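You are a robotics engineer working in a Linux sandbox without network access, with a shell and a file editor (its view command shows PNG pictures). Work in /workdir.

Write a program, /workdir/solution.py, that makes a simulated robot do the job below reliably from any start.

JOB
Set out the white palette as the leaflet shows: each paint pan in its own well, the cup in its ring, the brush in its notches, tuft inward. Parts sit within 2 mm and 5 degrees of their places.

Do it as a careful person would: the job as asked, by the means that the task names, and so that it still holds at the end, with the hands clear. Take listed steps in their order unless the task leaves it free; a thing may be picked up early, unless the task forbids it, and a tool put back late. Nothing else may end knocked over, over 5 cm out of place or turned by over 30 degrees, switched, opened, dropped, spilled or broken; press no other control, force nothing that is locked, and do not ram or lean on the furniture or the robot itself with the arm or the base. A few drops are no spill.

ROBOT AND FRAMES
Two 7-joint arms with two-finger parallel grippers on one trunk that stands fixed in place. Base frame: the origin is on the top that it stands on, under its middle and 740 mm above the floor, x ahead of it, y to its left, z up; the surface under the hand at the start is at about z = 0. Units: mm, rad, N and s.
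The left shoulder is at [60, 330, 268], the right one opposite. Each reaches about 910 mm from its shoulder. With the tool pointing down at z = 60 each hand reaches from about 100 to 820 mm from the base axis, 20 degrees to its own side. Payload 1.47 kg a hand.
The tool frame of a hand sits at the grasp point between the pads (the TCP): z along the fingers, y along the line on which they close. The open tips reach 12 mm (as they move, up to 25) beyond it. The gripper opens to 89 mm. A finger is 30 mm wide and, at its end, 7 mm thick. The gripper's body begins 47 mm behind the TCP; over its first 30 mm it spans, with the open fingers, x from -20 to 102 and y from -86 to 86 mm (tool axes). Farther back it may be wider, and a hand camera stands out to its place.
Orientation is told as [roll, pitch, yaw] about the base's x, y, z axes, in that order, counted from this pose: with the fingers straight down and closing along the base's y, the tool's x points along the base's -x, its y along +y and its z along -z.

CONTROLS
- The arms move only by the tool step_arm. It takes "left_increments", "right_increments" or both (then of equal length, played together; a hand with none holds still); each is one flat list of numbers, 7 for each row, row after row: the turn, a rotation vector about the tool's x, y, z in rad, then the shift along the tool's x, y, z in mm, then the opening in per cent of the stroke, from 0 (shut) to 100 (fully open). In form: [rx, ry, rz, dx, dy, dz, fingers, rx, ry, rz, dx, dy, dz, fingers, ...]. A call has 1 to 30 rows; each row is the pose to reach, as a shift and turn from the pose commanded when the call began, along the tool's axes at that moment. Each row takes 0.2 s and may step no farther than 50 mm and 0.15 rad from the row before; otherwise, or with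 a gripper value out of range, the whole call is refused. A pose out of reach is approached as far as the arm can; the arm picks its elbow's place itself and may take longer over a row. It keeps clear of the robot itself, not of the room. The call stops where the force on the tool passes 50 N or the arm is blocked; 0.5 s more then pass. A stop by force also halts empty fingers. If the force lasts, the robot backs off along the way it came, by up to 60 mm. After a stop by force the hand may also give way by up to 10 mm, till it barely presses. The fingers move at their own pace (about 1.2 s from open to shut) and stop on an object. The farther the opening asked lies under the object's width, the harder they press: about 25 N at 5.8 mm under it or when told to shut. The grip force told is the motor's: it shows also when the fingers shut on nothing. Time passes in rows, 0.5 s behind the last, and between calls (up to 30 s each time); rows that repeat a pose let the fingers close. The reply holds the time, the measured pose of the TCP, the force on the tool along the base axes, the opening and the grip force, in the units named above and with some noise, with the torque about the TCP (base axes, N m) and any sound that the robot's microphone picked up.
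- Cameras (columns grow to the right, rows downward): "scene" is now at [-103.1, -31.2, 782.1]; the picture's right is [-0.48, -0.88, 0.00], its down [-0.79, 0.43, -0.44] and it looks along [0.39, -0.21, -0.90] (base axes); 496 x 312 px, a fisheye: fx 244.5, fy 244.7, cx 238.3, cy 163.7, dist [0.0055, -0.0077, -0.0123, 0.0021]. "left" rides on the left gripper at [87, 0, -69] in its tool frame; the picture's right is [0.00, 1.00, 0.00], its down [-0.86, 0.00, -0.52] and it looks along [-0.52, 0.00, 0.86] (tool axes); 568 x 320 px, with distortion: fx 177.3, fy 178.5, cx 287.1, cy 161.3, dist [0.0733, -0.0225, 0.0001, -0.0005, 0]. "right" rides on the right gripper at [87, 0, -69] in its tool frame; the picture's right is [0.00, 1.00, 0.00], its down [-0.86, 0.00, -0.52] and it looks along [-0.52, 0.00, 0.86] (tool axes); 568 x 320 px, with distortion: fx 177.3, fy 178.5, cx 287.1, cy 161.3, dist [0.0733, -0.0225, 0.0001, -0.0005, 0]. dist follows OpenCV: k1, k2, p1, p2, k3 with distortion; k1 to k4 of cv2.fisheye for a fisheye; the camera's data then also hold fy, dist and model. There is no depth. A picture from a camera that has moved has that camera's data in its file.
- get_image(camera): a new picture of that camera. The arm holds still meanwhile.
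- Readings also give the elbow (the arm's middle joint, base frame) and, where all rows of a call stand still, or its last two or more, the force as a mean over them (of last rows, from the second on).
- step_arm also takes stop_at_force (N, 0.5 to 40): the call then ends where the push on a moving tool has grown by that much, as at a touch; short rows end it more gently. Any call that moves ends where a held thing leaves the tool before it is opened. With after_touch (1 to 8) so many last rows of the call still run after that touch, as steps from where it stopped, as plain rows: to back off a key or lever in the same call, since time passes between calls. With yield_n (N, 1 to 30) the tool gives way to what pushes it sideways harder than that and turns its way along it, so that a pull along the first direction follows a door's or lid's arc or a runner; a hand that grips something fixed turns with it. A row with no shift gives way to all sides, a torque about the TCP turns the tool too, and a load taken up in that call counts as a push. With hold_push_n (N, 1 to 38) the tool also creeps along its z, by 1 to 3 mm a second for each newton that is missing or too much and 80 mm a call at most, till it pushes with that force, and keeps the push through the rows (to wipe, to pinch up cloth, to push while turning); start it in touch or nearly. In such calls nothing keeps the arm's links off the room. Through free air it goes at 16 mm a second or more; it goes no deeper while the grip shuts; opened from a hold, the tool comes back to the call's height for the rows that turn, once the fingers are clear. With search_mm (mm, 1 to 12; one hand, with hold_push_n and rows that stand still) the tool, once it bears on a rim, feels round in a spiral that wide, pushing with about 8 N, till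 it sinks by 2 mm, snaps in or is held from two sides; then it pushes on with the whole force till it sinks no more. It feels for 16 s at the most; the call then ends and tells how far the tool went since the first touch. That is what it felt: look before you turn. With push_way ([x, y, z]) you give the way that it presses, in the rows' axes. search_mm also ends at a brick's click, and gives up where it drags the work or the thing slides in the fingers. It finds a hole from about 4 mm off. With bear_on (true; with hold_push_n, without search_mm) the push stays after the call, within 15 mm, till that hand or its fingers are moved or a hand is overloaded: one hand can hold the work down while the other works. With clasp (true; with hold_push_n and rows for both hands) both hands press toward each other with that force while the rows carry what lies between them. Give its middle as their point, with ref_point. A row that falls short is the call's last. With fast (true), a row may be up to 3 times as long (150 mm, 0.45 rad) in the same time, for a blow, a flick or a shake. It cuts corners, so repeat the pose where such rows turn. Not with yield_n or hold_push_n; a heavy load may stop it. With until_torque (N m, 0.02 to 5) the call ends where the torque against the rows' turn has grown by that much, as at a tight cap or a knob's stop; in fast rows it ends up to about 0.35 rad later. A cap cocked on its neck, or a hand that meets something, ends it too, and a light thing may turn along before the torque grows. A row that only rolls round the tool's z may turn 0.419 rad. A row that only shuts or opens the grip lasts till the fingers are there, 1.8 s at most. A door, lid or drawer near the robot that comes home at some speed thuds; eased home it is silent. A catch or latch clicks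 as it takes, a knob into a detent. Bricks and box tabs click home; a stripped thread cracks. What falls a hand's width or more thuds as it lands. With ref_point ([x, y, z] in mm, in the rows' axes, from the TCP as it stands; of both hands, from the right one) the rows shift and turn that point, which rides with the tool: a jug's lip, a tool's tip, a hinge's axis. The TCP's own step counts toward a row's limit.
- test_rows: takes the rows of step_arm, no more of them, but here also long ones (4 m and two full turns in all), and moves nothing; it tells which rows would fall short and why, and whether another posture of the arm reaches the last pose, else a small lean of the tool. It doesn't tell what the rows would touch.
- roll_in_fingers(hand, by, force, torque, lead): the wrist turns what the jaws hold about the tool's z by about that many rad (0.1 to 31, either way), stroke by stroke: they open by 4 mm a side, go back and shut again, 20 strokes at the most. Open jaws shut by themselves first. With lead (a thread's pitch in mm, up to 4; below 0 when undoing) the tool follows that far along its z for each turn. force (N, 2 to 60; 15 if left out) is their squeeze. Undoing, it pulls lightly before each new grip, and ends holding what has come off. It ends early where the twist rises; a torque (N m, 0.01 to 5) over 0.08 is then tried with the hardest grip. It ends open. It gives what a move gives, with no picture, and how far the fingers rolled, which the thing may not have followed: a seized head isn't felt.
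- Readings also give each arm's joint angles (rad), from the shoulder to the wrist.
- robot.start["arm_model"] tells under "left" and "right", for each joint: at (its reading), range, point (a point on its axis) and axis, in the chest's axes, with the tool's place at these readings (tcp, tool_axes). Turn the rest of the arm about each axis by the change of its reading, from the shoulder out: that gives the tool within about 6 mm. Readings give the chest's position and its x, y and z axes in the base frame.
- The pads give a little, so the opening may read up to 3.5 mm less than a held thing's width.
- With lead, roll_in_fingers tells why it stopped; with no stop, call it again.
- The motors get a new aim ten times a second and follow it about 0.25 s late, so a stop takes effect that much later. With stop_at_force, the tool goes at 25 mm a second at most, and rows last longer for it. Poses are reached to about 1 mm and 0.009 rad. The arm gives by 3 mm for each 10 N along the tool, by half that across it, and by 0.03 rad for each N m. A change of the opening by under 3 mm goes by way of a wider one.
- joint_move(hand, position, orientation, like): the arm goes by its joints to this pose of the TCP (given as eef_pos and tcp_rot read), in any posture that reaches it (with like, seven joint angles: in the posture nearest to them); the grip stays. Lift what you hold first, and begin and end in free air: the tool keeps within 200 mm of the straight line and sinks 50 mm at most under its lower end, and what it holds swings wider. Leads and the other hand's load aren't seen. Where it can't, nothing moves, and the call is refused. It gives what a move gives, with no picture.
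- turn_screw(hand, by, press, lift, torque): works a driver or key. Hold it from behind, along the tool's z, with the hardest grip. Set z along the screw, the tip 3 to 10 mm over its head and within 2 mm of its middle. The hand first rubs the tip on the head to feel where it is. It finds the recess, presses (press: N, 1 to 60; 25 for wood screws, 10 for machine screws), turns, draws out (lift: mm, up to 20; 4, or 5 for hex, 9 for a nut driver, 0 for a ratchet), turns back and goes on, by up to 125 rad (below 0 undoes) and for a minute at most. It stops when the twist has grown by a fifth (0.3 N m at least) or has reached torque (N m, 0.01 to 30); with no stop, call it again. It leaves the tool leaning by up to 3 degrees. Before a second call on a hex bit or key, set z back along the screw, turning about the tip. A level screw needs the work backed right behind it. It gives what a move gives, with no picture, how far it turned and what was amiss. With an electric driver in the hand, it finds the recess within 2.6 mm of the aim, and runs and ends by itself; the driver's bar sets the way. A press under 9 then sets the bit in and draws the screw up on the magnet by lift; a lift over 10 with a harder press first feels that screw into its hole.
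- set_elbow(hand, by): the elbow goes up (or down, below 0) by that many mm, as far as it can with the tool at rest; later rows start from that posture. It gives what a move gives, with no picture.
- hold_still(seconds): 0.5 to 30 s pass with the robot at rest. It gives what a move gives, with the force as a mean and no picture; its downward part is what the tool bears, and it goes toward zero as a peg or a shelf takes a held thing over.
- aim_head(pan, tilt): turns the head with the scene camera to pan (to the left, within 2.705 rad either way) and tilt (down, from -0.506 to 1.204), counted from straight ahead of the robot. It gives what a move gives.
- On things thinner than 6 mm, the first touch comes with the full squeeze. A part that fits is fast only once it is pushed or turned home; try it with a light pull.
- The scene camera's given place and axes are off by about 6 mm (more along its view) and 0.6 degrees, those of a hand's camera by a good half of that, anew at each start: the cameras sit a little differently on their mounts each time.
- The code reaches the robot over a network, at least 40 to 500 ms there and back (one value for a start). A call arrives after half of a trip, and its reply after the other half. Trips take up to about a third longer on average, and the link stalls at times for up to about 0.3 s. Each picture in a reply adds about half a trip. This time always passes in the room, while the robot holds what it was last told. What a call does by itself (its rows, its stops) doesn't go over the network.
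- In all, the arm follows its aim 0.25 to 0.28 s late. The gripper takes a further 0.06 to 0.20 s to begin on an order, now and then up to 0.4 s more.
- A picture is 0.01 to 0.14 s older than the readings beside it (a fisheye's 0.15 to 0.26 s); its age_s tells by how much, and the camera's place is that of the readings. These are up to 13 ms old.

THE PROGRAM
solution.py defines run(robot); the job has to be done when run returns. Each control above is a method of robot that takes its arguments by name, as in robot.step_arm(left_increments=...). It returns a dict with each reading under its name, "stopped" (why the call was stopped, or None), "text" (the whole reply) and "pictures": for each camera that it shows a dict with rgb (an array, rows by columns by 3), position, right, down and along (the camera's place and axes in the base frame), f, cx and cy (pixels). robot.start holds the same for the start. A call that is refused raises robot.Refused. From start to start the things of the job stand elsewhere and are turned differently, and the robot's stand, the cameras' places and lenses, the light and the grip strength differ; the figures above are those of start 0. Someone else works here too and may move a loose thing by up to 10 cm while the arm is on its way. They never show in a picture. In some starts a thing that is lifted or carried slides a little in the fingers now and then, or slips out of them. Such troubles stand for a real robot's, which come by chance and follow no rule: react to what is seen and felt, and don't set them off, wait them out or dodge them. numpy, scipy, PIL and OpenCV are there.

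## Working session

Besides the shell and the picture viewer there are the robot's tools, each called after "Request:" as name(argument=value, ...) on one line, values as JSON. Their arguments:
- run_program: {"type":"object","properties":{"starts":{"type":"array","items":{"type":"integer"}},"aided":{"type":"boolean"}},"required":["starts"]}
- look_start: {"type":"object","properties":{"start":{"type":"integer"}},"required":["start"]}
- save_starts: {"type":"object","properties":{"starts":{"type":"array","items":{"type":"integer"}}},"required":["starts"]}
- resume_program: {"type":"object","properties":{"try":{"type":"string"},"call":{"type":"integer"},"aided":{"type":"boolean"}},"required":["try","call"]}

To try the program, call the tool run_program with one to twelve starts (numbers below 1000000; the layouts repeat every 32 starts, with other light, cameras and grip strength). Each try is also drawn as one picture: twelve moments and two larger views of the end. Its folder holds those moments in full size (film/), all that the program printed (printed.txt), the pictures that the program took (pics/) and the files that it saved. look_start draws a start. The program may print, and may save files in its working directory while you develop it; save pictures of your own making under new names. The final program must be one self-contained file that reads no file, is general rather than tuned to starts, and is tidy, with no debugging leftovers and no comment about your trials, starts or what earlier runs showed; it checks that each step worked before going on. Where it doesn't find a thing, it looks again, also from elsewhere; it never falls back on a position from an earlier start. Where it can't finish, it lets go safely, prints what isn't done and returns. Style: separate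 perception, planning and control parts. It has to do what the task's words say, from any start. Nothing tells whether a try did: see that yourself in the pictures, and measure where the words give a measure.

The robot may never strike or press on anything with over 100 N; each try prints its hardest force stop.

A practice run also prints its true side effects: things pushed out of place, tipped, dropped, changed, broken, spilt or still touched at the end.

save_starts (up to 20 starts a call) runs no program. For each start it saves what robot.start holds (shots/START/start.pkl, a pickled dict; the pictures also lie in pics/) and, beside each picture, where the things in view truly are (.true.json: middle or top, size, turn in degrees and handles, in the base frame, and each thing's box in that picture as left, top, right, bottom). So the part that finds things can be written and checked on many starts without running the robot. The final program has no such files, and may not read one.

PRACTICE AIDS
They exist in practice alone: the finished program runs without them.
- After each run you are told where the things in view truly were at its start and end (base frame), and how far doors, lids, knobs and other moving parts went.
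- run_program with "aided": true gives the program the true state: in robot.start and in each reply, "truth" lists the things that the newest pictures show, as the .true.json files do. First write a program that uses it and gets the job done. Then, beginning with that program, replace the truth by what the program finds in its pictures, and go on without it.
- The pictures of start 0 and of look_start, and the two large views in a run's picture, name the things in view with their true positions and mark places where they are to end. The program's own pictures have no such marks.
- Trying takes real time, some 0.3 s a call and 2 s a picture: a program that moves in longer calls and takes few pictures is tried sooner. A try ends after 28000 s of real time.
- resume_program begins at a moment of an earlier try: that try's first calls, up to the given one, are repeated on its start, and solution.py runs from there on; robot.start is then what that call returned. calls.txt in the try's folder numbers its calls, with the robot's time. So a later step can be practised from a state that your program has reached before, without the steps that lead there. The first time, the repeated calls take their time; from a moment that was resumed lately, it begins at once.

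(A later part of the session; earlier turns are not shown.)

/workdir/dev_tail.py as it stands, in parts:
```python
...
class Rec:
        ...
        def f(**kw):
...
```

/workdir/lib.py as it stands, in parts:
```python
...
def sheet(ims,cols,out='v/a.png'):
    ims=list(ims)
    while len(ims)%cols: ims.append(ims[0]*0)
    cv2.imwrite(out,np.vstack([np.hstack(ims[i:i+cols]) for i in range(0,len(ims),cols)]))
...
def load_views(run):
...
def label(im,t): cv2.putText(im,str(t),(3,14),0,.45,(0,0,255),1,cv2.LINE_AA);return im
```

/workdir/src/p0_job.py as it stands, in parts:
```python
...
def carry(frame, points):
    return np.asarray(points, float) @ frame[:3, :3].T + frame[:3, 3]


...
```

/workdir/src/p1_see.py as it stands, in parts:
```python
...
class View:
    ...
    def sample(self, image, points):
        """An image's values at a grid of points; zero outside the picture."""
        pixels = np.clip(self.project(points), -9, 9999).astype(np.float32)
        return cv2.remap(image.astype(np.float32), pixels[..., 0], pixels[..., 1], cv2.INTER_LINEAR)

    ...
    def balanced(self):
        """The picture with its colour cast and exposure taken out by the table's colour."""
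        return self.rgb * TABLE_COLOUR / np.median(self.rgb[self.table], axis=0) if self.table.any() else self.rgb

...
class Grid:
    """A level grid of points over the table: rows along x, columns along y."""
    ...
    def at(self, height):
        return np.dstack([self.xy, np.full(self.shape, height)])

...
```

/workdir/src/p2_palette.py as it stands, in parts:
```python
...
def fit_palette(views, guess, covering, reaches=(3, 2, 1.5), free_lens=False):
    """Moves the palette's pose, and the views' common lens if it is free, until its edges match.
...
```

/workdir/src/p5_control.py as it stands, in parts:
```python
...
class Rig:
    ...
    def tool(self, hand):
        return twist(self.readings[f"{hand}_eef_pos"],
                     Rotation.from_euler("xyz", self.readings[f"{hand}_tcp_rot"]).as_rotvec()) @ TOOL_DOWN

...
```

```bash
cd /workdir; grep -v "^\[c[23][0-9][0-9] p4[4-6]" runs/009_start3/debug.txt | cut -c1-330; echo; head -14 runs/009_start6/debug.txt | cut -c1-250;  sed -n '50,62p' runs/009_start6/moves.txt | cut -c1-220; tail -5 runs/009_start6/moves.txt | cut -c1-400
```

```text
[c66 p25] >> yellow left 3 pos [525.7 235.4] bias -0.46 0.14 rms 0.16
[c80 p29] >> grey right 4 pos [308.7 187. ] bias -0.05 0.08 rms 0.12
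[c93 p32] >> blue left 3 pos [ 191.5 -271.6] bias -0.60 0.15 rms 0.02
[c111 p36] >> cup right 4 pos [189.8 228.7] bias -0.32 0.12 rms 0.08
[c111 p36] TAKE yellow [525.  235.5   0. ] 91 left w 30 lean 0 cost 0.1 0.4 things 15
[c122 p37] >> the fingers did not close on it
[c123 p37] TAKE yellow [525.9 236.    0. ] 91 left w 30 lean 0 cost 0.1 0.4 things 15
[c126 p38] >> it is no longer there
[c126 p38] TAKE yellow [485.8 274.4   0. ] 95 left w 19 lean 0 cost 0.1 0.2 things 16
[c142 p40] >> yellow (-3, 0) [-2.2 -0.3] z 4.1 [-0.4, -0.4, 0.0] [0.0, -0.05, 0.0]
[c146 p40] >> yellow (-2, 0) [-1.3 -0.1] z 3.7 [-0.5, 0.1, 0.0] [-0.02, 0.0, 0.0]
[c148 p40] >> yellow (-1.3, 0) [-1.4 -0.1] z 4.0 [0.3, -0.1, 0.4] [-0.06, 0.04, -0.01]
[c152 p40] >> yellow (-0.6, 0) [ 0.5 -0.4] z 2.6 [0.8, 0.7, 0.3] [0.0, -0.03, -0.02]
[c156 p40] >> yellow (0, 0) [ 0.4 -0.2] z 2.5 [0.4, 0.5, 0.5] [0.0, -0.06, 0.0]
[c160 p40] >> yellow (0.6, 0) [0.4 0.2] z 0.0 [0.1, 0.7, 0.2] [-0.04, -0.03, -0.02]
[c164 p40] >> yellow (1.3, 0) [1.6 0.2] z 2.9 [0.4, -0.2, 0.2] [-0.02, 0.03, 0.02]
[c168 p40] >> yellow (2, 0) [1.3 0. ] z 3.0 [-0.8, 0.1, 0.9] [-0.01, -0.02, -0.01]
[c172 p40] >> yellow (3, 0) [ 3.3 -0.4] z 4.1 [-0.7, -0.2, 0.7] [0.02, 0.0, 0.0]
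[c176 p40] >> yellow (0, -2) [ 0.5 -2.3] z 4.1 [-0.2, 0.8, 0.4] [-0.02, -0.04, 0.0]
[c180 p40] >> yellow (0, -1) [-0.6 -0.5] z 4.1 [0.0, 1.0, -0.4] [0.05, -0.02, -0.02]
[c184 p40] >> yellow (0, 1) [0.3 1.7] z 3.9 [-1.0, -0.1, -0.4] [0.01, -0.04, 0.03]
[c186 p40] >> yellow (0, 2) [1.4 0.4] z 3.1 [-0.8, -0.8, -0.6] [-0.03, -0.03, 0.03]
[c190 p40] >> yellow (-1.3, 0) [-1.4 -0.5] z 4.1 [0.0, 0.4, 0.2] [0.01, 0.04, -0.03]
[c191 p40] >> yellow push10 yield [0.2 0.3] z -0.2 [-0.9, 1.6, 11.0] [0.01, 0.04, -0.03]
[c195 p40] >> yellow (2, 0) [ 1.5 -0.1] z 3.9 [-0.2, 0.6, 0.7] [0.03, 0.0, 0.0]
[c196 p40] >> yellow push10 yield [ 0.6 -0.6] z -0.1 [-0.3, 0.9, 11.1] [0.04, 0.08, -0.03]
[c200 p40] >> yellow (0, 1.5) [0.3 0.4] z 0.2 [0.2, -0.2, 0.6] [-0.04, 0.0, -0.02]
[c201 p40] >> yellow push10 yield [0.8 0. ] z -0.2 [-0.8, -0.5, 10.4] [0.0, -0.02, -0.01]
[c205 p40] >> yellow (-2.5, 0) [-2.  -0.1] z 4.0 [0.3, -0.6, 0.9] [0.02, 0.04, -0.01]
[c206 p40] STOP step_arm left [330.8, 105.5, 42.5] stopped in row 3 (left hand): it sank and bears again, or is held from two sides; the commanded pose is now the measured
[c206 p40] >> yellow search [-1.2  1. ] z -0.1 [0.2, 0.5, 1.6] [0.03, 0.0, 0.0]
[c206 p40] clock: 433.8
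left_eef_pos: [330.8, 105.5, 42.5]
left_tcp_rot: [-0.003, -0.002, 0.019]
left_ft_force: [0.2, 0.5, 1.6]
left_mean force: [-0.27, -0.45, 7.51]
left_moment: [0.03, 0.0, 0.0]
left_gripper_width: 18.9
left_grip_force: 27.5
left_joint angles: [0.707, 0.0, -0.014, 2.679, 0.003, 0.457, -2.435]
left_elbow: [101.9, 295.3, 561.2]
right_eef_pos: [360.1, -330.2, 370.1]
right_tcp_rot: [0.002, 0.00 stopped in row 3 (left hand): it sank and bears again, or is held from two sides; the commanded pose is now the measured one
[c210 p40] >> yellow (2.5, 1) [2.4 0.8] z 3.8 [-0.1, -1.0, -0.2] [0.0, 0.0, 0.02]
[c211 p40] STOP step_arm left [330.5, 104.7, 42.6] stopped in row 3 (left hand): it sank and bears again, or is held from two sides; the commanded pose is now the measured
[c211 p40] >> yellow search [-1.5  0.2] z 0.0 [0.5, 1.2, 0.3] [0.05, -0.03, -0.02]
[c211 p40] clock: 452.4
left_eef_pos: [330.5, 104.7, 42.6]
left_tcp_rot: [0.001, -0.002, 0.035]
left_ft_force: [0.5, 1.2, 0.3]
left_mean force: [0.07, -0.22, 7.72]
left_moment: [0.05, -0.03, -0.02]
left_gripper_width: 18.9
left_grip_force: 28.0
left_joint angles: [0.695, 0.003, 0.0, 2.674, -0.005, 0.464, -2.407]
left_elbow: [98.1, 297.0, 561.0]
right_eef_pos: [360.1, -330.3, 370.1]
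right_tcp_rot: [0.002, 0.0 stopped in row 3 (left hand): it sank and bears again, or is held from two sides; the commanded pose is now the measured one
[c213 p41] >> palette [331.6  -7. ] -88.67891387108395
[c220 p42] seat yellow (0, 0) -0.2 [-0.5 -0.1  0.2] [-0.2, -1.1, 0.5] True
[c222 p42] TAKE cup [189.7 229.    0. ] 0 right w 40 lean 0 cost 0.1 0.5 things 15
left_eef_pos: [360.4, 330.2, 369.9]
left_tcp_rot: [0.005, -0.004, 3.14]
left_ft_force: [-0.5, 0.3, 0.2]
left_mean force: [-0.05, -0.02, -0.03]
left_moment: [0.0, -0.02, 0.0]
left_gripper_width: 24.7
left_grip_force: 0.1
left_joint angles: [-0.014, -0.585, 0.007, 2.161, 0.009, 1.569, -0.01]
left_elbow: [-58.1, 328.3, 541.1]
right_eef_pos: [304.3, -110.8, 53.7]
right_tcp_rot: [-0.019, - stopped in row 3 (right hand): it sank and bears again, or is held from two sides; the commanded pose is now the measured one
left_eef_pos: [360.4, 330.2, 369.9]
left_tcp_rot: [0.005, -0.004, 3.14]
left_ft_force: [0.1, 0.1, 0.1]
left_mean force: [-0.01, 0.01, -0.03]
left_moment: [-0.01, -0.01, -0.02]
left_gripper_width: 24.7
left_grip_force: 0.1
left_joint angles: [-0.014, -0.585, 0.007, 2.161, 0.009, 1.569, -0.01]
left_elbow: [-58.1, 328.3, 541.1]
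right_eef_pos: [300.5, -112.9, 52.8]
right_tcp_rot: [0.0, -0 None

[c63 p27] >> yellow left 4 pos [333.1 484.9] bias -0.93 0.44 rms 0.13
[c75 p31] >> blue right 4 pos [ 356.3 -334. ] bias 0.11 0.08 rms 0.17
[c76 p31] TAKE yellow [332.8 485.7   0. ] 56 left w 19 lean 0 cost 0.2 0.2 things 20
[c86 p32] STOP joint_move left [364.0, 255.8, 107.0] stopped (left hand): the held thing left the tool; the commanded pose is now the measured one
[c86 p32] >> the arm was stopped: stopped (left hand): the held thing left the tool; the commanded pose is now the measured one
[c89 p33] TAKE yellow [372.6 313.8   0. ] 111 left w 19 lean 0 cost 0.2 0.2 things 20
[c105 p35] >> yellow (-3, 0) [-2.9  0.2] z 4.0 [0.4, 0.0, 0.2] [0.03, -0.01, -0.03]
[c109 p35] >> yellow (-2, 0) [-2.6  0.2] z 3.8 [-0.2, 0.3, 0.3] [0.01, 0.04, -0.03]
[c113 p35] >> yellow (-1.3, 0) [-1.   0.4] z 3.7 [-0.2, 0.3, 0.4] [-0.02, 0.02, 0.02]
[c117 p35] >> yellow (-0.6, 0) [-0.6 -0.4] z 2.9 [-0.2, 0.4, 1.0] [0.03, 0.0, 0.04]
[c121 p35] >> yellow (0, 0) [-0.3 -0.6] z 2.6 [-0.2, 0.1, -0.5] [0.0, 0.0, 0.02]
[c125 p35] >> yellow (0.6, 0) [ 0.8 -0.1] z 2.9 [-0.9, 0.6, -0.6] [-0.02, 0.0, 0.01]
[c129 p35] >> yellow (1.3, 0) [ 0.7 -0. ] z 2.3 [-0.2, 0.4, -0.8] [-0.01, -0.01, -0.02]
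[c132 p35] >> yellow (2, 0) [2.4 0.2] z 3.9 [0.0, 0.7, 0.0] [0.0, 0.02, 0.01]
[c78 p31] t185.8 joint_move right [359.6, -330.4, 370.1] w40.5 F[-0.5, -0.1, -0.1] q[0.005, -0.592, -0.003, 2.166, -0.002, 1.564, 0.002] dq0.00  
[c79 p31] t189.0 joint_move left [332.9, 486.1, 85.3] w33.3 F[-0.4, -0.4, 0.0] q[-0.569, -0.26, 0.052, 2.775, 0.024, 0.627, 2.016] dq0.05  
[c82 p32] t193.3 step_arm left [332.5, 485.3, 43.4] w33.3 F[0.8, -0.2, -0.5] q[-0.571, -0.113, 0.056, 2.805, 0.016, 0.452, 2.021] dq0.00  
[c83 p32] t195.0 step_arm left [333.0, 486.3, 30.8] w33.3 F[0.4, 0.3, 0.1] q[-0.572, -0.059, 0.054, 2.803, 0.009, 0.398, 2.023] dq0.00  
[c84 p32] t197.0 step_arm left [333.1, 486.4, 31.0] w19.2 F[-0.5, 0.7, 0.3] q[-0.572, -0.059, 0.054, 2.803, 0.01, 0.398, 2.023] dq0.00  
[c85 p32] t198.5 step_arm left [332.4, 485.5, 86.1] w19.2 F[0.6, 0.4, -0.6] q[-0.565, -0.267, 0.051, 2.78, 0.023, 0.627, 2.016] dq0.00  
[c86 p32] t203.4 joint_move left [364.0, 255.8, 107.0] w0.0 F[0.0, -0.3, -0.1] q[0.197, -0.333, 0.047, 2.759, 0.019, 0.714, -0.058] dq0.02 stopped (left hand): the held thing left the tool; the commanded pose is now the 
[c87 p32] t205.4 step_arm left [364.1, 255.9, 107.0] w24.7 F[0.0, 1.1, 0.4] q[0.195, -0.333, 0.047, 2.759, 0.019, 0.714, -0.058] dq0.00  
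[c88 p32] t207.0 joint_move left [399.5, 235.8, 226.0] w24.7 F[-0.8, 0.4, -0.2] q[0.262, -0.546, -0.016, 2.602, 0.052, 0.899, -0.304] dq0.02  
[c90 p33] t210.8 step_arm left [399.5, 235.8, 225.5] w33.1 F[1.4, -0.6, 0.3] q[0.262, -0.545, -0.016, 2.602, 0.052, 0.899, -0.304] dq0.00  
[c91 p33] t212.5 joint_move left [372.6, 314.2, 86.1] w33.1 F[-0.4, -0.2, 0.2] q[0.033, -0.267, 0.017, 2.779, 0.012, 0.632, 0.414] dq0.02  
[c94 p34] t216.9 step_arm left [372.5, 313.4, 42.6] w33.1 F[0.4, -0.6, -0.5] q[0.031, -0.113, 0.023, 2.812, 0.01, 0.44, 0.424] dq0.00  
[c95 p34] t218.5 step_arm left [373.0, 314.1, 31.1] w33.1 F[0.1, 0.9, -0.3] q[0.026, -0.063, 0.028, 2.806, -0.012, 0.401, 0.445] dq0.00  
[c163 p35] t313.0 step_arm left [280.3, -8.1, 48.9] w18.9 F[0.9, -0.4, 0.1] q[0.696, 0.129, 0.29, 2.487, -0.075, 0.534, 1.059] dq0.00  
[c164 p35] t314.9 step_arm left [280.6, -8.7, 46.3] w18.9 F[-0.5, 0.1, 0.4] q[0.696, 0.138, 0.29, 2.489, -0.077, 0.52, 1.056] dq0.00 stopped in row 6 (left hand): the force on the tool changed by as much as was asked; the commanded pose now lies on the row's line, as far along as the tool got 
[c165 p35] t317.6 step_arm left [280.8, -8.8, 46.1] w18.9 F[0.6, 0.4, 10.1] q[0.691, 0.138, 0.291, 2.491, -0.066, 0.517, 1.047] dq0.00  
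[c166 p35] t318.7 step_arm left [279.6, -6.1, 44.7] w18.9 F[2.5, -0.5, -0.8] q[0.693, 0.136, 0.291, 2.496, -0.07, 0.518, 1.051] dq0.00  
[c167 p35] t320.7 step_arm left [282.7, -7.0, 49.4] w18.8 F[0.3, 0.4, -0.3] q[0.684, 0.126, 0.293, 2.492, -0.054, 0.525, 1.023] dq0.00 stopped in row 3 (left hand): the force on the tool changed by as much as was asked; the commanded pose now lies on the row's line, as far along as the tool got 
```

```bash
cd /workdir; cat > t5.py <<'EOF'
from lib import *
ims=[]
for cx,cy,z in[(103,-25,21),(-55,52,30),(-55,52,16)]:
  row=[]
  for run in('009_start3','009_start6','008_start1'):
    L=load_views(run);acc=[]
    lens={l['cam']:l['lens'] for l in L[:26]};pal=L[23]['palette']
    for l in L[10:23]:
        v=l['v']
        if v.tool is None or v.tool[2,3]>260: continue
        v.lens=lens[l['cam']];f=fit_palette([v],pal,lambda v,f:[])
        if not f.holds: continue
        g=Grid((cx-50,cy-30),(cx+50,cy+30),.2);P=carry(f.pose,g.at(z))
        if v.sample(~v.hidden,P).mean()<.98: continue
        im=v.sample(v.balanced.mean(2),P);acc.append(im/np.median(im))
    m=np.mean(acc,0);im=cv2.cvtColor(np.uint8(np.clip((m-.6)*480,0,255)).T[::-1].copy(),cv2.COLOR_GRAY2BGR)
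    if cx>0:
        for r in(20.5,23.5): cv2.circle(im,(250,149),int(r*5),(0,0,255),1)
    else:
        cv2.line(im,(0,149),(500,149),(0,0,255));[cv2.line(im,(250+d*5,100),(250+d*5,200),(0,0,255)) for d in(-35,35)]
    ims.append(label(im,f'{run} {len(acc)}'))
sheet(ims,3)
EOF
python t5.py
```

```text
(no output)
```

View /workdir/v/a.png

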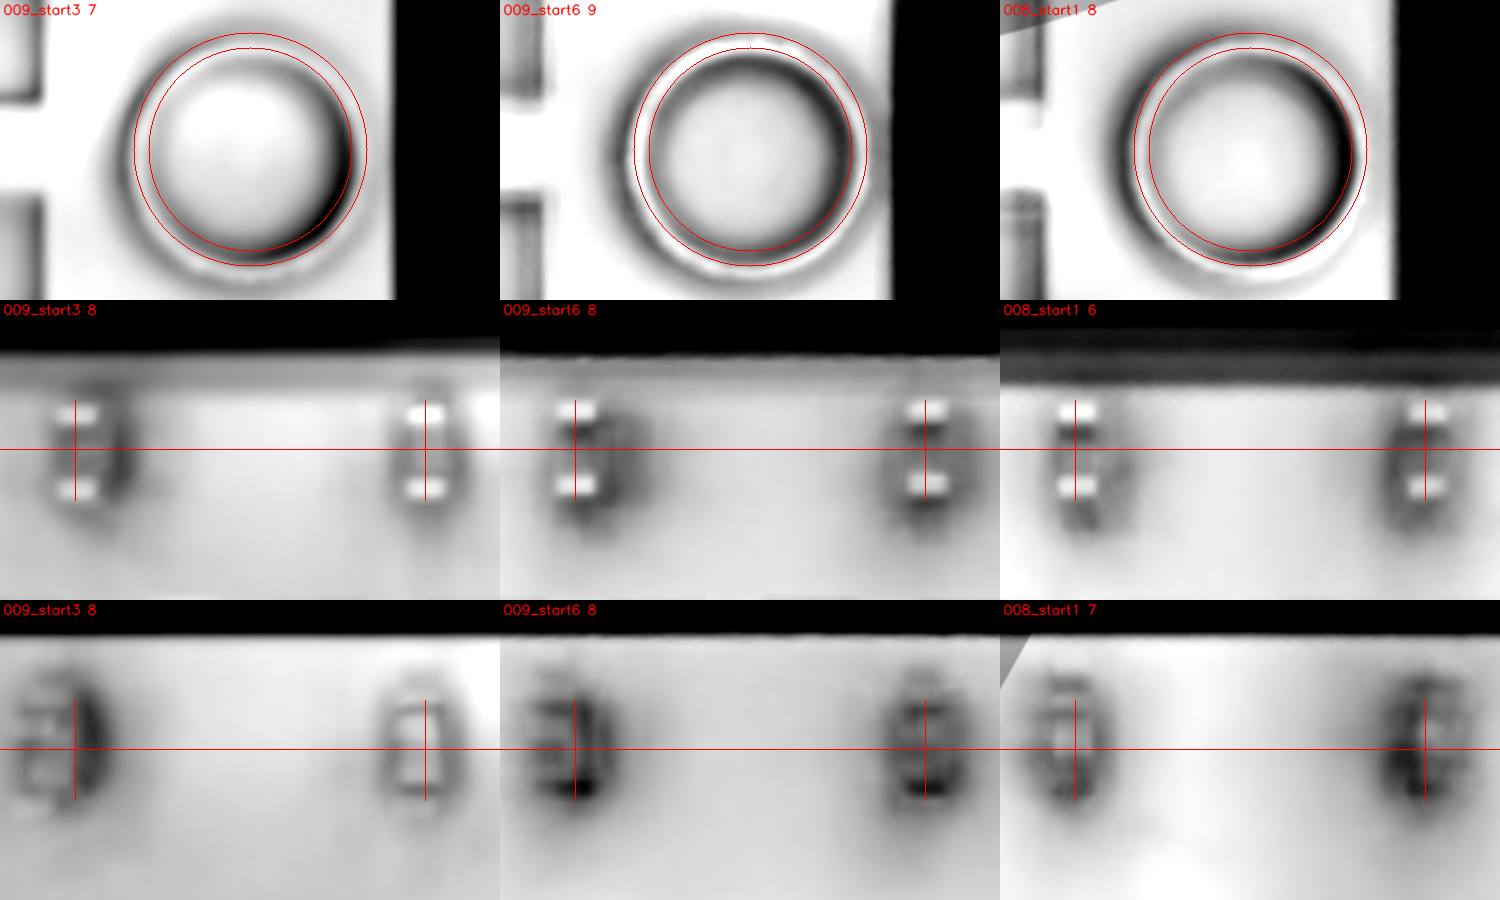

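```bash
cd /workdir; ls; wc -l src/*; cat build.sh; cat src/p0_job.py src/p1*.py
```

```text
__pycache__
ba0.py
ba1.py
ba2.py
base_explore.py
build.sh
cam.py
col0.py
dev_tail.py
dump.py
exp1.py
leaf.py
lib.py
logm.py
mont.py
old_explore7.py
pics
runs
shots
solution.py
sph.py
src
start0
t1.py
t2.py
t3.py
t4.py
t5.py
t_det.py
t_pal.py
t_plan.py
t_room.py
v
x0.pkl
  166 src/p0_job.py
  305 src/p1_see.py
  118 src/p2_palette.py
  220 src/p3_scene.py
  369 src/p4_plan.py
  462 src/p5_control.py
 1640 total
#!/bin/bash
cd /workdir
if [ "$1" = final ]; then cat src/p*.py | grep -v '^ *debug(' > solution.py; else cat src/p*.py dev_tail.py > solution.py; fi
python -m py_compile solution.py && wc -l solution.py
"""Sets out the watercolour palette as its leaflet shows.

Lengths are in mm and poses are 4x4 matrices. Joint angles are in rad, other angles in degrees.
"""
import contextlib
import functools
import itertools
from dataclasses import dataclass, field

import cv2
import numpy as np
from numpy.linalg import inv, norm
from scipy import ndimage, optimize, special
from scipy.sparse.csgraph import dijkstra
from scipy.spatial.distance import cdist
from scipy.spatial.transform import Rotation


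# ======================================================================================
# Geometry and the job
# ======================================================================================

def pose(x=0.0, y=0.0, z=0.0, yaw=0.0, pitch=0.0):
    matrix = np.eye(4)
    matrix[:3, :3] = Rotation.from_euler("ZY", [yaw, pitch], degrees=True).as_matrix()
    matrix[:3, 3] = x, y, z
    return matrix


def twist(shift, turn):
    """The pose made of a shift and a rotation vector in rad."""
    matrix = np.eye(4)
    matrix[:3, :3] = Rotation.from_rotvec(turn).as_matrix()
    matrix[:3, 3] = shift
    return matrix


def carry(frame, points):
    return np.asarray(points, float) @ frame[:3, :3].T + frame[:3, 3]


def raised(frame, height):
    return pose(z=height) @ frame


def yaw_of(frame):
    return np.degrees(np.arctan2(frame[1, 0], frame[0, 0]))


def tilt_of(frame):
    return np.degrees(np.arccos(np.clip(frame[2, 2], -1, 1)))


def apart(a, b):
    """Level distance between two poses."""
    return norm(a[:2, 3] - b[:2, 3])


def unit(vectors):
    return vectors / (norm(vectors, axis=-1, keepdims=True) + 1e-12)


def box(length, width, low, high, x=0.0, y=0.0):
    return np.array([(x + i * length / 2, y + j * width / 2, z)
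                     for z in (low, high) for i in (-1, 1) for j in (-1, 1)])


def drum(radius, *heights, count=28):
    angles = np.arange(count) * 2 * np.pi / count
    return np.array([(radius * np.cos(a), radius * np.sin(a), z) for z in heights for a in angles])


def spindle(*sections):
    """Points on a round body along x, from its (x, radius) sections."""
    return np.vstack([drum(radius, x, count=12)[:, [2, 0, 1]] for x, radius in sections])


@dataclass(eq=False)
class Kind:
    """The shape of a sort of part and the ways to hold it, in the part's own frame."""
    layers: list        # convex patches of one colour each, in the order in which they are drawn
    outline: np.ndarray  # the room that it takes where it lies
    balls: np.ndarray   # spheres (x, y, z, radius) that cover it
    grips: list         # (yaw of the tool, width between the pads)
    alike: list         # yaws that leave the part as it was
    grip_x: float       # where along x it is held
    tips: float         # height of the fingertips in a grip
    top: float
    lying: float        # height of its origin when it lies on a flat surface
    sink: float         # depth of its seat in the palette
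    shading: float      # how far brightness counts beside hue when it is matched to a picture

    def body(self, frame):
        return carry(frame, np.vstack(self.layers))


PAN = Kind(layers=[box(19, 30, 0, 10.5), box(19, 30, 10.5, 10.5), box(16.6, 27.6, 10.5, 11)],
           outline=box(19, 30, 0, 11), balls=np.array([[0, -6, 5, 14], [0, 6, 5, 14]]),
           grips=[(90, 19), (0, 30)], alike=[0, 180],
           grip_x=0, tips=5.5, top=10.5, lying=0, sink=4, shading=1.0)
CUP = Kind(layers=[drum(20, 0, 34), drum(20, 34), drum(17.8, 34)],
           outline=drum(20, 0, 34), balls=np.array([[0, 0, 17, 26]]),
           grips=[(0, 40)], alike=list(range(0, 360, 30)),
           grip_x=0, tips=14, top=34, lying=0, sink=8, shading=0.4)
BRUSH = Kind(layers=[spindle((56, 3.2), (64, 3.8), (79.5, 0.4)),
                     spindle((-79.5, 2.2), (-62.5, 4.5), (36, 4.5)), spindle((36, 4.5), (56, 3.3))],
             outline=box(159, 28, -15, 5), balls=np.array([[x, 0, 0, 8] for x in range(-75, 76, 15)]),
             grips=[(0, 9), (180, 9)], alike=[0],
             grip_x=-12, tips=-7, top=4.5, lying=4.5, sink=6.5, shading=0.15)

# Colours in a picture that is balanced on the table; the paints stand in the leaflet's order.
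TABLE_COLOUR = np.array([82.0, 104.0, 94.0])
WHITE = np.array([215.0, 220.0, 222.0])
PAINTS = {"yellow": (217, 197, 54), "orange": (222, 108, 56), "red": (189, 62, 64),
          "pink": (220, 122, 168), "purple": (114, 76, 168), "blue": (64, 80, 176),
          "teal": (63, 164, 179), "green": (80, 147, 83), "beige": (200, 172, 126),
          "brown": (97, 65, 55), "grey": (130, 137, 148), "black": (58, 59, 62)}

# The palette's frame lies under its middle, with x toward the ring and y toward the notches.
PLATE_LENGTH, PLATE_WIDTH, PLATE_TOP = 270.0, 150.0, 16.0
WELL_SIZE = (20.3, 31.3)
MIXING_WELL = (93.0, 50.0, 66.0, 33.0)
PALETTE_BODY = [box(PLATE_LENGTH, PLATE_WIDTH, 0, PLATE_TOP),
                box(8, 22, 0, 30, -90, 52), box(8, 22, 0, 30, -20, 52),
                drum(25, 0, 24) + [103, -25, 0]]
PLACES = {name: pose(-112 + 33 * (i % 6), -50 * (i // 6), 12) for i, name in enumerate(PAINTS)}
PLACES.update(cup=pose(103, -25, 16), brush=pose(-43, 52, 28))
KINDS = {**dict.fromkeys(PAINTS, PAN), "cup": CUP, "brush": BRUSH}

HANDS = ("left", "right")
CAMERA_MOUNT = np.array([87.0, 0.0, -69.0])
CAMERA_SLANT = 31.1
TOOL_DOWN = np.diag([-1.0, 1.0, -1.0, 1.0])
STROKE = 89.0


def tip_depth(opening):
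    """How far the fingertips reach beyond the TCP."""
    return np.interp(opening, [0, 8, 20, 30, 36, 45, 62, 89],
                     [24.6, 25.1, 25.3, 24.9, 24.6, 23.7, 20.8, 12.2])


def turned_like(kind, found, wanted):
    """Of the poses that a part's symmetry makes the same, the one nearest to the wanted one."""
    yaw = yaw_of(inv(found) @ wanted)
    period = 360 / len(kind.alike)
    return found @ pose(yaw=yaw if kind is CUP else period * round(yaw / period))


def squared(held, meant):
    """A part's pose in the tool's frame after the pads have centred it and turned it square."""
    square = meant.copy()
    square[[0, 2], 3] = held[[0, 2], 3]
    return square


def difference(a, b):
    """Distance and angle between two poses."""
    offset = inv(a) @ b
    return norm(offset[:3, 3]), np.degrees(Rotation.from_matrix(offset[:3, :3]).magnitude())


def is_near(a, b, distance, angle):
    return all(np.less(difference(a, b), (distance, angle)))


# ======================================================================================
# Perception
# ======================================================================================

# A lens holds a camera's corrections: shift, turn, share of the focal length, centre.
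LENS_SPREAD = np.array([3, 3, 7, 0.007, 0.007, 0.007, 0.01, 2, 2])


def finger_blocks(opening):
    """Convex blocks that cover both fingers, in the tool's frame."""
    inner, tip = opening / 2, tip_depth(opening)
    blocks = [box(30, 8, tip - 20, tip, y=inner + 4), box(32, 13, tip - 62, tip - 18, y=inner + 6.5),
              np.vstack([box(38, 16, tip - 62, tip - 44, y=inner + 11), box(38, 56, -88, -78, y=inner / 2 + 34)])]
    return blocks + [block * [1, -1, 1] for block in blocks]


class View:
    """A picture with its camera; for a hand's camera also the tool's pose, its opening and its load."""

    def __init__(self, picture, lens=None, tool=None, opening=None, load=()):
        self.picture = picture
        self.rgb = picture["rgb"].astype(np.float32)
        self.axes = np.array([picture["right"], picture["down"], picture["along"]])
        self.origin = np.array(picture["position"])
        self.lens = np.zeros(len(LENS_SPREAD)) if lens is None else lens
        self.tool, self.load = tool, list(load)
        self.gave_palette = False
        self.hidden = np.zeros(self.rgb.shape[:2], bool)
        if tool is not None:
            self.hidden = self.cover([carry(tool, block) for block in finger_blocks(opening)], 2)
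            self.hidden[-20:] = True

    def rays(self, points, lens=None):
        """Points in the camera's frame."""
        lens = self.lens if lens is None else lens
        local = (np.asarray(points, float) - self.origin) @ self.axes.T - lens[:3]
        return local @ Rotation.from_rotvec(lens[3:6]).as_matrix()

    def optics(self, lens=None):
        lens = self.lens if lens is None else lens
        picture = self.picture
        return (np.array([picture["f"], picture["fy"]]) * (1 + lens[6]),
                np.array([picture["cx"], picture["cy"]]) + lens[7:9])

    def project(self, points, lens=None):
        """Pixels of points; those behind the camera land far outside the picture."""
        ray, k = self.rays(points, lens), self.picture["dist"]
        if self.picture["model"] == "fisheye":
            angle = np.arctan2(norm(ray[..., :2], axis=-1, keepdims=True), ray[..., 2:])
            flat = unit(ray[..., :2]) * angle * np.polyval([*k[3::-1], 1], np.minimum(angle, 1.3) ** 2)
        else:
            flat = ray[..., :2] / np.maximum(ray[..., 2:], 1.0)
            square = np.minimum((flat ** 2).sum(-1, keepdims=True), 3.2)
            skew = np.array([k[3], k[2]])
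            flat = flat * (np.polyval([k[4], k[1], k[0], 1], square) + 2 * (flat @ skew)[..., None]) + square * skew
        focal, centre = self.optics(lens)
        return flat * focal + centre

    def straighten(self, pixels):
        """Where a pinhole camera would show these pixels of a hand's camera."""
        focal, centre = self.optics()
        flat = ((pixels - centre) / focal)[:, None]
        return cv2.undistortPoints(flat, np.eye(3), np.asarray(self.picture["dist"], float))[:, 0] * focal[0]

    def pinhole(self, points):
        ray = self.rays(points)
        return ray[:, :2] / np.maximum(ray[:, 2:], 1.0) * self.optics()[0][0]

    def cover(self, bodies, margin=0):
        """Mask of the pixels that convex bodies cover."""
        mask = np.zeros(self.rgb.shape[:2], np.uint8)
        for body in bodies:
            corners = np.clip(self.project(body), -3000, 3000).round().astype(np.int32)
            cv2.fillConvexPoly(mask, cv2.convexHull(corners), 1)
        return cv2.dilate(mask, cv2.getStructuringElement(cv2.MORPH_ELLIPSE, (2 * margin + 1,) * 2)) > 0

    def sample(self, image, points):
        """An image's values at a grid of points; zero outside the picture."""
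        pixels = np.clip(self.project(points), -9, 9999).astype(np.float32)
        return cv2.remap(image.astype(np.float32), pixels[..., 0], pixels[..., 1], cv2.INTER_LINEAR)

    def shows(self, points):
        return self.sample(~self.hidden, np.reshape(points, (1, -1, 3)))[0] > 0.99

    def table_share(self, points):
        return self.sample(self.table, np.reshape(points, (1, -1, 3))).mean()

    def shows_bare(self, corners):
        """Whether an area of the table is bare, as far as the fingers and their load leave it in sight."""
        area = self.cover([corners], 2) & ~self.hidden & ~self.cover(self.load, 4)
        return self.table[area].sum() >= 0.8 * area.sum()

    def surroundings(self, reach, cell):
        """A grid over the table below the camera."""
        return Grid(self.origin[:2] - reach, self.origin[:2] + reach, cell)

    def range_to(self, frame):
        return norm(frame[:3, 3] - self.origin)

    def table(self):
        """Mask of the bare green table."""
        level = np.log(cv2.GaussianBlur(self.rgb, (0, 0), 1.0) + 4)
        green = level[..., 1] - (level[..., 0] + level[..., 2]) / 2
        warmth = level[..., 0] - level[..., 2]
        mask = (green > 0.085) & (green < 0.27) & (level[..., 1] > np.log(26)) & ~self.hidden
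        return mask & (abs(warmth - np.median(warmth[mask])) < 0.13) if mask.any() else mask

    def balanced(self):
        """The picture with its colour cast and exposure taken out by the table's colour."""
        return self.rgb * TABLE_COLOUR / np.median(self.rgb[self.table], axis=0) if self.table.any() else self.rgb

    def spline(self):
        return ndimage.spline_filter(self.rgb.mean(axis=2, dtype=float))


class Grid:
    """A level grid of points over the table: rows along x, columns along y."""

    def __init__(self, low, high, cell):
        self.low, self.cell = np.array(low, float), cell
        self.xy = np.stack(np.meshgrid(*[np.arange(a, b, cell) for a, b in zip(low, high)], indexing="ij"), -1)
        self.shape = self.xy.shape[:2]

    def at(self, height):
        return np.dstack([self.xy, np.full(self.shape, height)])

    def read(self, values, points):
        """The values of the cells under points."""
        cells = np.clip(((points[..., :2] - self.low) / self.cell).round().astype(int), 0, np.array(self.shape) - 1)
        return values[cells[..., 0], cells[..., 1]]

    def footprint(self, body, margin=0.0):
        mask = np.zeros(self.shape, np.uint8)
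        corners = cv2.convexHull(((body[:, :2] - self.low) / self.cell)[:, ::-1].round().astype(np.int32))
        cv2.fillConvexPoly(mask, corners, 1)
        cv2.polylines(mask, [corners], True, 1, 1 + 2 * round(margin / self.cell))
        return mask > 0


# ---- Parts ---------------------------------------------------------------------------

ON_SURFACE = (8, 8, 0, 0, 0, 25)
AT_ANY_HEIGHT = (8, 8, 10, 0, 0, 25)
ANYHOW = (8, 8, 10, 10, 10, 25)


@dataclass
class Fit:
    pose: np.ndarray
    colours: np.ndarray     # of the kind's layers, in the last view
    score: float            # share of the patch's contrast that the shape explains


def weigh(kind, differences):
    return differences - (1 - kind.shading) * differences.mean(axis=1, keepdims=True)


class Patch:
    """The pixels of a view on and around a part, and the background behind it."""

    def __init__(self, view, kind, frame, blur, band, masked):
        self.view = view
        bodies = [carry(frame, layer) for layer in kind.layers]
        usable = ~(view.hidden | view.cover(masked, 1))
        body = view.cover(bodies, band - 1)
        rows, columns = np.nonzero(view.cover(bodies, band) & usable)
        image = cv2.GaussianBlur(view.balanced, (0, 0), blur) if blur else view.balanced
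        outside = (usable & ~body).astype(np.float32)
        spread = cv2.GaussianBlur(np.dstack([image * outside[..., None], outside]), (0, 0), 3)[rows, columns]
        self.seen = image[rows, columns]
        self.background = (spread[:, :3] + 1e-3 * TABLE_COLOUR) / (spread[:, 3:] + 1e-3)
        self.size = len(rows)
        self.pixels = view.straighten(np.c_[columns, rows].astype(float)) if self.size else None

    def match(self, kind, frame, softness):
        """Draws the part with the colours that fit best; gives what is left over, and the colours."""
        shares = np.ones((self.size, 1))
        for layer in kind.layers:
            corners = self.view.pinhole(carry(frame, layer))
            corners = corners[cv2.convexHull(corners.astype(np.float32), returnPoints=False)[:, 0]]
            inward = unit(np.roll(corners, -1, axis=0) - corners) @ [[0, 1], [-1, 0]]
            depth = (self.pixels @ inward.T - (corners * inward).sum(1)).min(axis=1, keepdims=True)
            covered = special.ndtr(depth / softness)
            shares = np.hstack([shares * (1 - covered), covered])
        wanted = self.seen - shares[:, :1] * self.background
        colours = np.linalg.solve(shares.T @ shares + 0.02 * np.eye(shares.shape[1]), shares.T @ wanted)
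        return weigh(kind, wanted - shares @ colours), colours[1:]


def fit_part(kind, views, guess, spread=ON_SURFACE, axes=None, masked=(), rough=True):
    """Moves a part's pose until its drawing matches the views; None if they don't show it.

    spread tells how far it may shift along and turn about the axes (its own, unless given).
    """
    spread = np.array(spread, float)
    spread[5] *= kind is not CUP
    free = np.flatnonzero(spread)
    pivot = guess.copy()
    pivot[:3, :3] = (guess if axes is None else axes)[:3, :3]
    pivot[:3, 3] = carry(guess, [0, 0, kind.top])
    hold = inv(pivot) @ guess

    def placed(x):
        change = np.zeros(6)
        change[free] = x[:-1]
        return pivot @ twist(change[:3], np.radians(change[3:])) @ hold

    def errors(x):
        frame = placed(x)
        left = [patch.match(kind, frame, np.hypot(x[-1], blur))[0].ravel() / 12 for patch in patches]
        return np.concatenate(left + [x[:-1] / spread[free], [(x[-1] - 0.9) * 4]])

    x = np.r_[np.zeros(len(free)), 0.9]
    for blur, band in [(2.0, 7), (0.8, 4), (0, 3)][0 if rough else 1:]:
        patches = [Patch(view, kind, placed(x), blur, band, masked) for view in views]
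        patches = [patch for patch in patches if patch.size > 40]
        if not patches:
            return None
        slopes = lambda x: optimize.approx_fprime(x, errors, 0.02)
        x = optimize.least_squares(errors, x, slopes, loss="soft_l1", ftol=1e-3, max_nfev=12).x
    matches = [patch.match(kind, placed(x), abs(x[-1])) for patch in patches]
    left = sum((rest ** 2).sum() for rest, _ in matches)
    contrast = sum((weigh(kind, patch.seen - patch.background) ** 2).sum() for patch in patches)
    return Fit(placed(x), matches[-1][1], 1 - left / contrast)


def tone(rgb):
    """Lightness, warmth and greenness of colours, scaled so that distances tell paints apart."""
    red, green, blue = np.moveaxis(np.log(np.maximum(rgb, 0) + 15), -1, 0)
    return np.stack([(red + green + blue) / 4, red - blue, 2 * green - red - blue], -1).astype(np.float32)


PAINT_TONES = tone(np.array(list(PAINTS.values())))


def blobs(grid, mask, least_area):
    """Centre, direction, length and width of each connected region of a mask."""
    labels, _ = ndimage.label(mask)
    for label, window in enumerate(ndimage.find_objects(labels), 1):
        cells = grid.xy[window][labels[window] == label]
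        if len(cells) * grid.cell ** 2 >= least_area:
            centre = cells.mean(axis=0)
            _, sizes, (along, _) = np.linalg.svd(cells - centre, full_matrices=False)
            yield centre, along, *(sizes * np.sqrt(12 / len(cells)))


def suggest_pans(view, grid, height):
    """Poses of patches that have a paint's colour and about its size."""
    points = grid.at(height + PAN.top)
    tones = tone(view.sample(cv2.GaussianBlur(view.balanced, (0, 0), 0.6), points))
    references = np.vstack([PAINT_TONES, tone(np.array([TABLE_COLOUR * 0.6, TABLE_COLOUR, TABLE_COLOUR * 1.5, WHITE]))])
    nearest = np.argmin([((tones - reference) ** 2).sum(-1) for reference in references], axis=0)
    nearest[view.sample(~view.hidden, points) < 0.99] = -1
    found = []
    for index in range(len(PAINTS)):
        mask = ndimage.binary_opening(nearest == index, np.ones((4, 4)))
        found += [pose(*centre, height, np.degrees(np.arctan2(along[1], along[0])) + 90)
                  for centre, along, length, width in blobs(grid, mask, 150) if 16 < length < 48 and width < 36]
    return found


def suggest_cups(view, grid, height):
    """Poses of blue rings as wide as the cup's rim."""
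    tones = tone(view.sample(view.balanced, grid.at(height + CUP.top)))
    blue = np.clip(-tones[..., 1] - 0.15, 0, 0.25)
    radius = norm(np.indices((25, 25)) - 12, axis=0) * grid.cell
    rim, inside = (radius > 17) & (radius < 21), radius < 13
    score = cv2.filter2D(blue, -1, (rim / rim.sum() - inside / inside.sum()).astype(np.float32))
    peaks = (score == ndimage.maximum_filter(score, 21)) & (score > 0.06)
    return [pose(*xy, height) for xy in grid.xy[peaks][np.argsort(-score[peaks])[:3]]]


def suggest_brushes(view, grid, height):
    """Poses of slim red bars as long as the handle, each way round."""
    tones = tone(view.sample(view.balanced, grid.at(height)))
    mask = (tones[..., 2] < -0.3) & (tones[..., 1] > 0.15)
    return [pose(*(centre + 21 * way), height, np.degrees(np.arctan2(way[1], way[0])))
            for centre, along, length, width in blobs(grid, mask, 450) if 85 < length < 150 and width < 20
            for way in (along, -along)]


SUGGEST = {PAN: suggest_pans, CUP: suggest_cups, BRUSH: suggest_brushes}


def is_convincing(kind, fit):
    """Whether a fitted shape has the colours of its kind."""
    if fit is None or fit.score < 0.6:
        return False
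    if kind is PAN:
        _, rim, paint = fit.colours
        distances = norm(PAINT_TONES - tone(paint), axis=1)
        colourless = list(PAINTS)[distances.argmin()] in ("grey", "black")
        if colourless and (rim.min() < paint.max() + 25 or norm(tone(paint)[1:]) > 0.22):
            return False
        return 70 < rim.min() and rim.max() < 380 and np.ptp(rim) < 0.3 * rim.max() and distances.min() < 0.55
    if kind is CUP:
        _, rim, inside = tone(fit.colours)
        return rim[1] < -0.25 and rim[1] < inside[1] - 0.15 and abs(inside[2]) < 0.2
    _, handle, ferrule = tone(fit.colours)
    return handle[2] < -0.3 and ferrule[1] > 0.2 and ferrule[2] > -0.05
```

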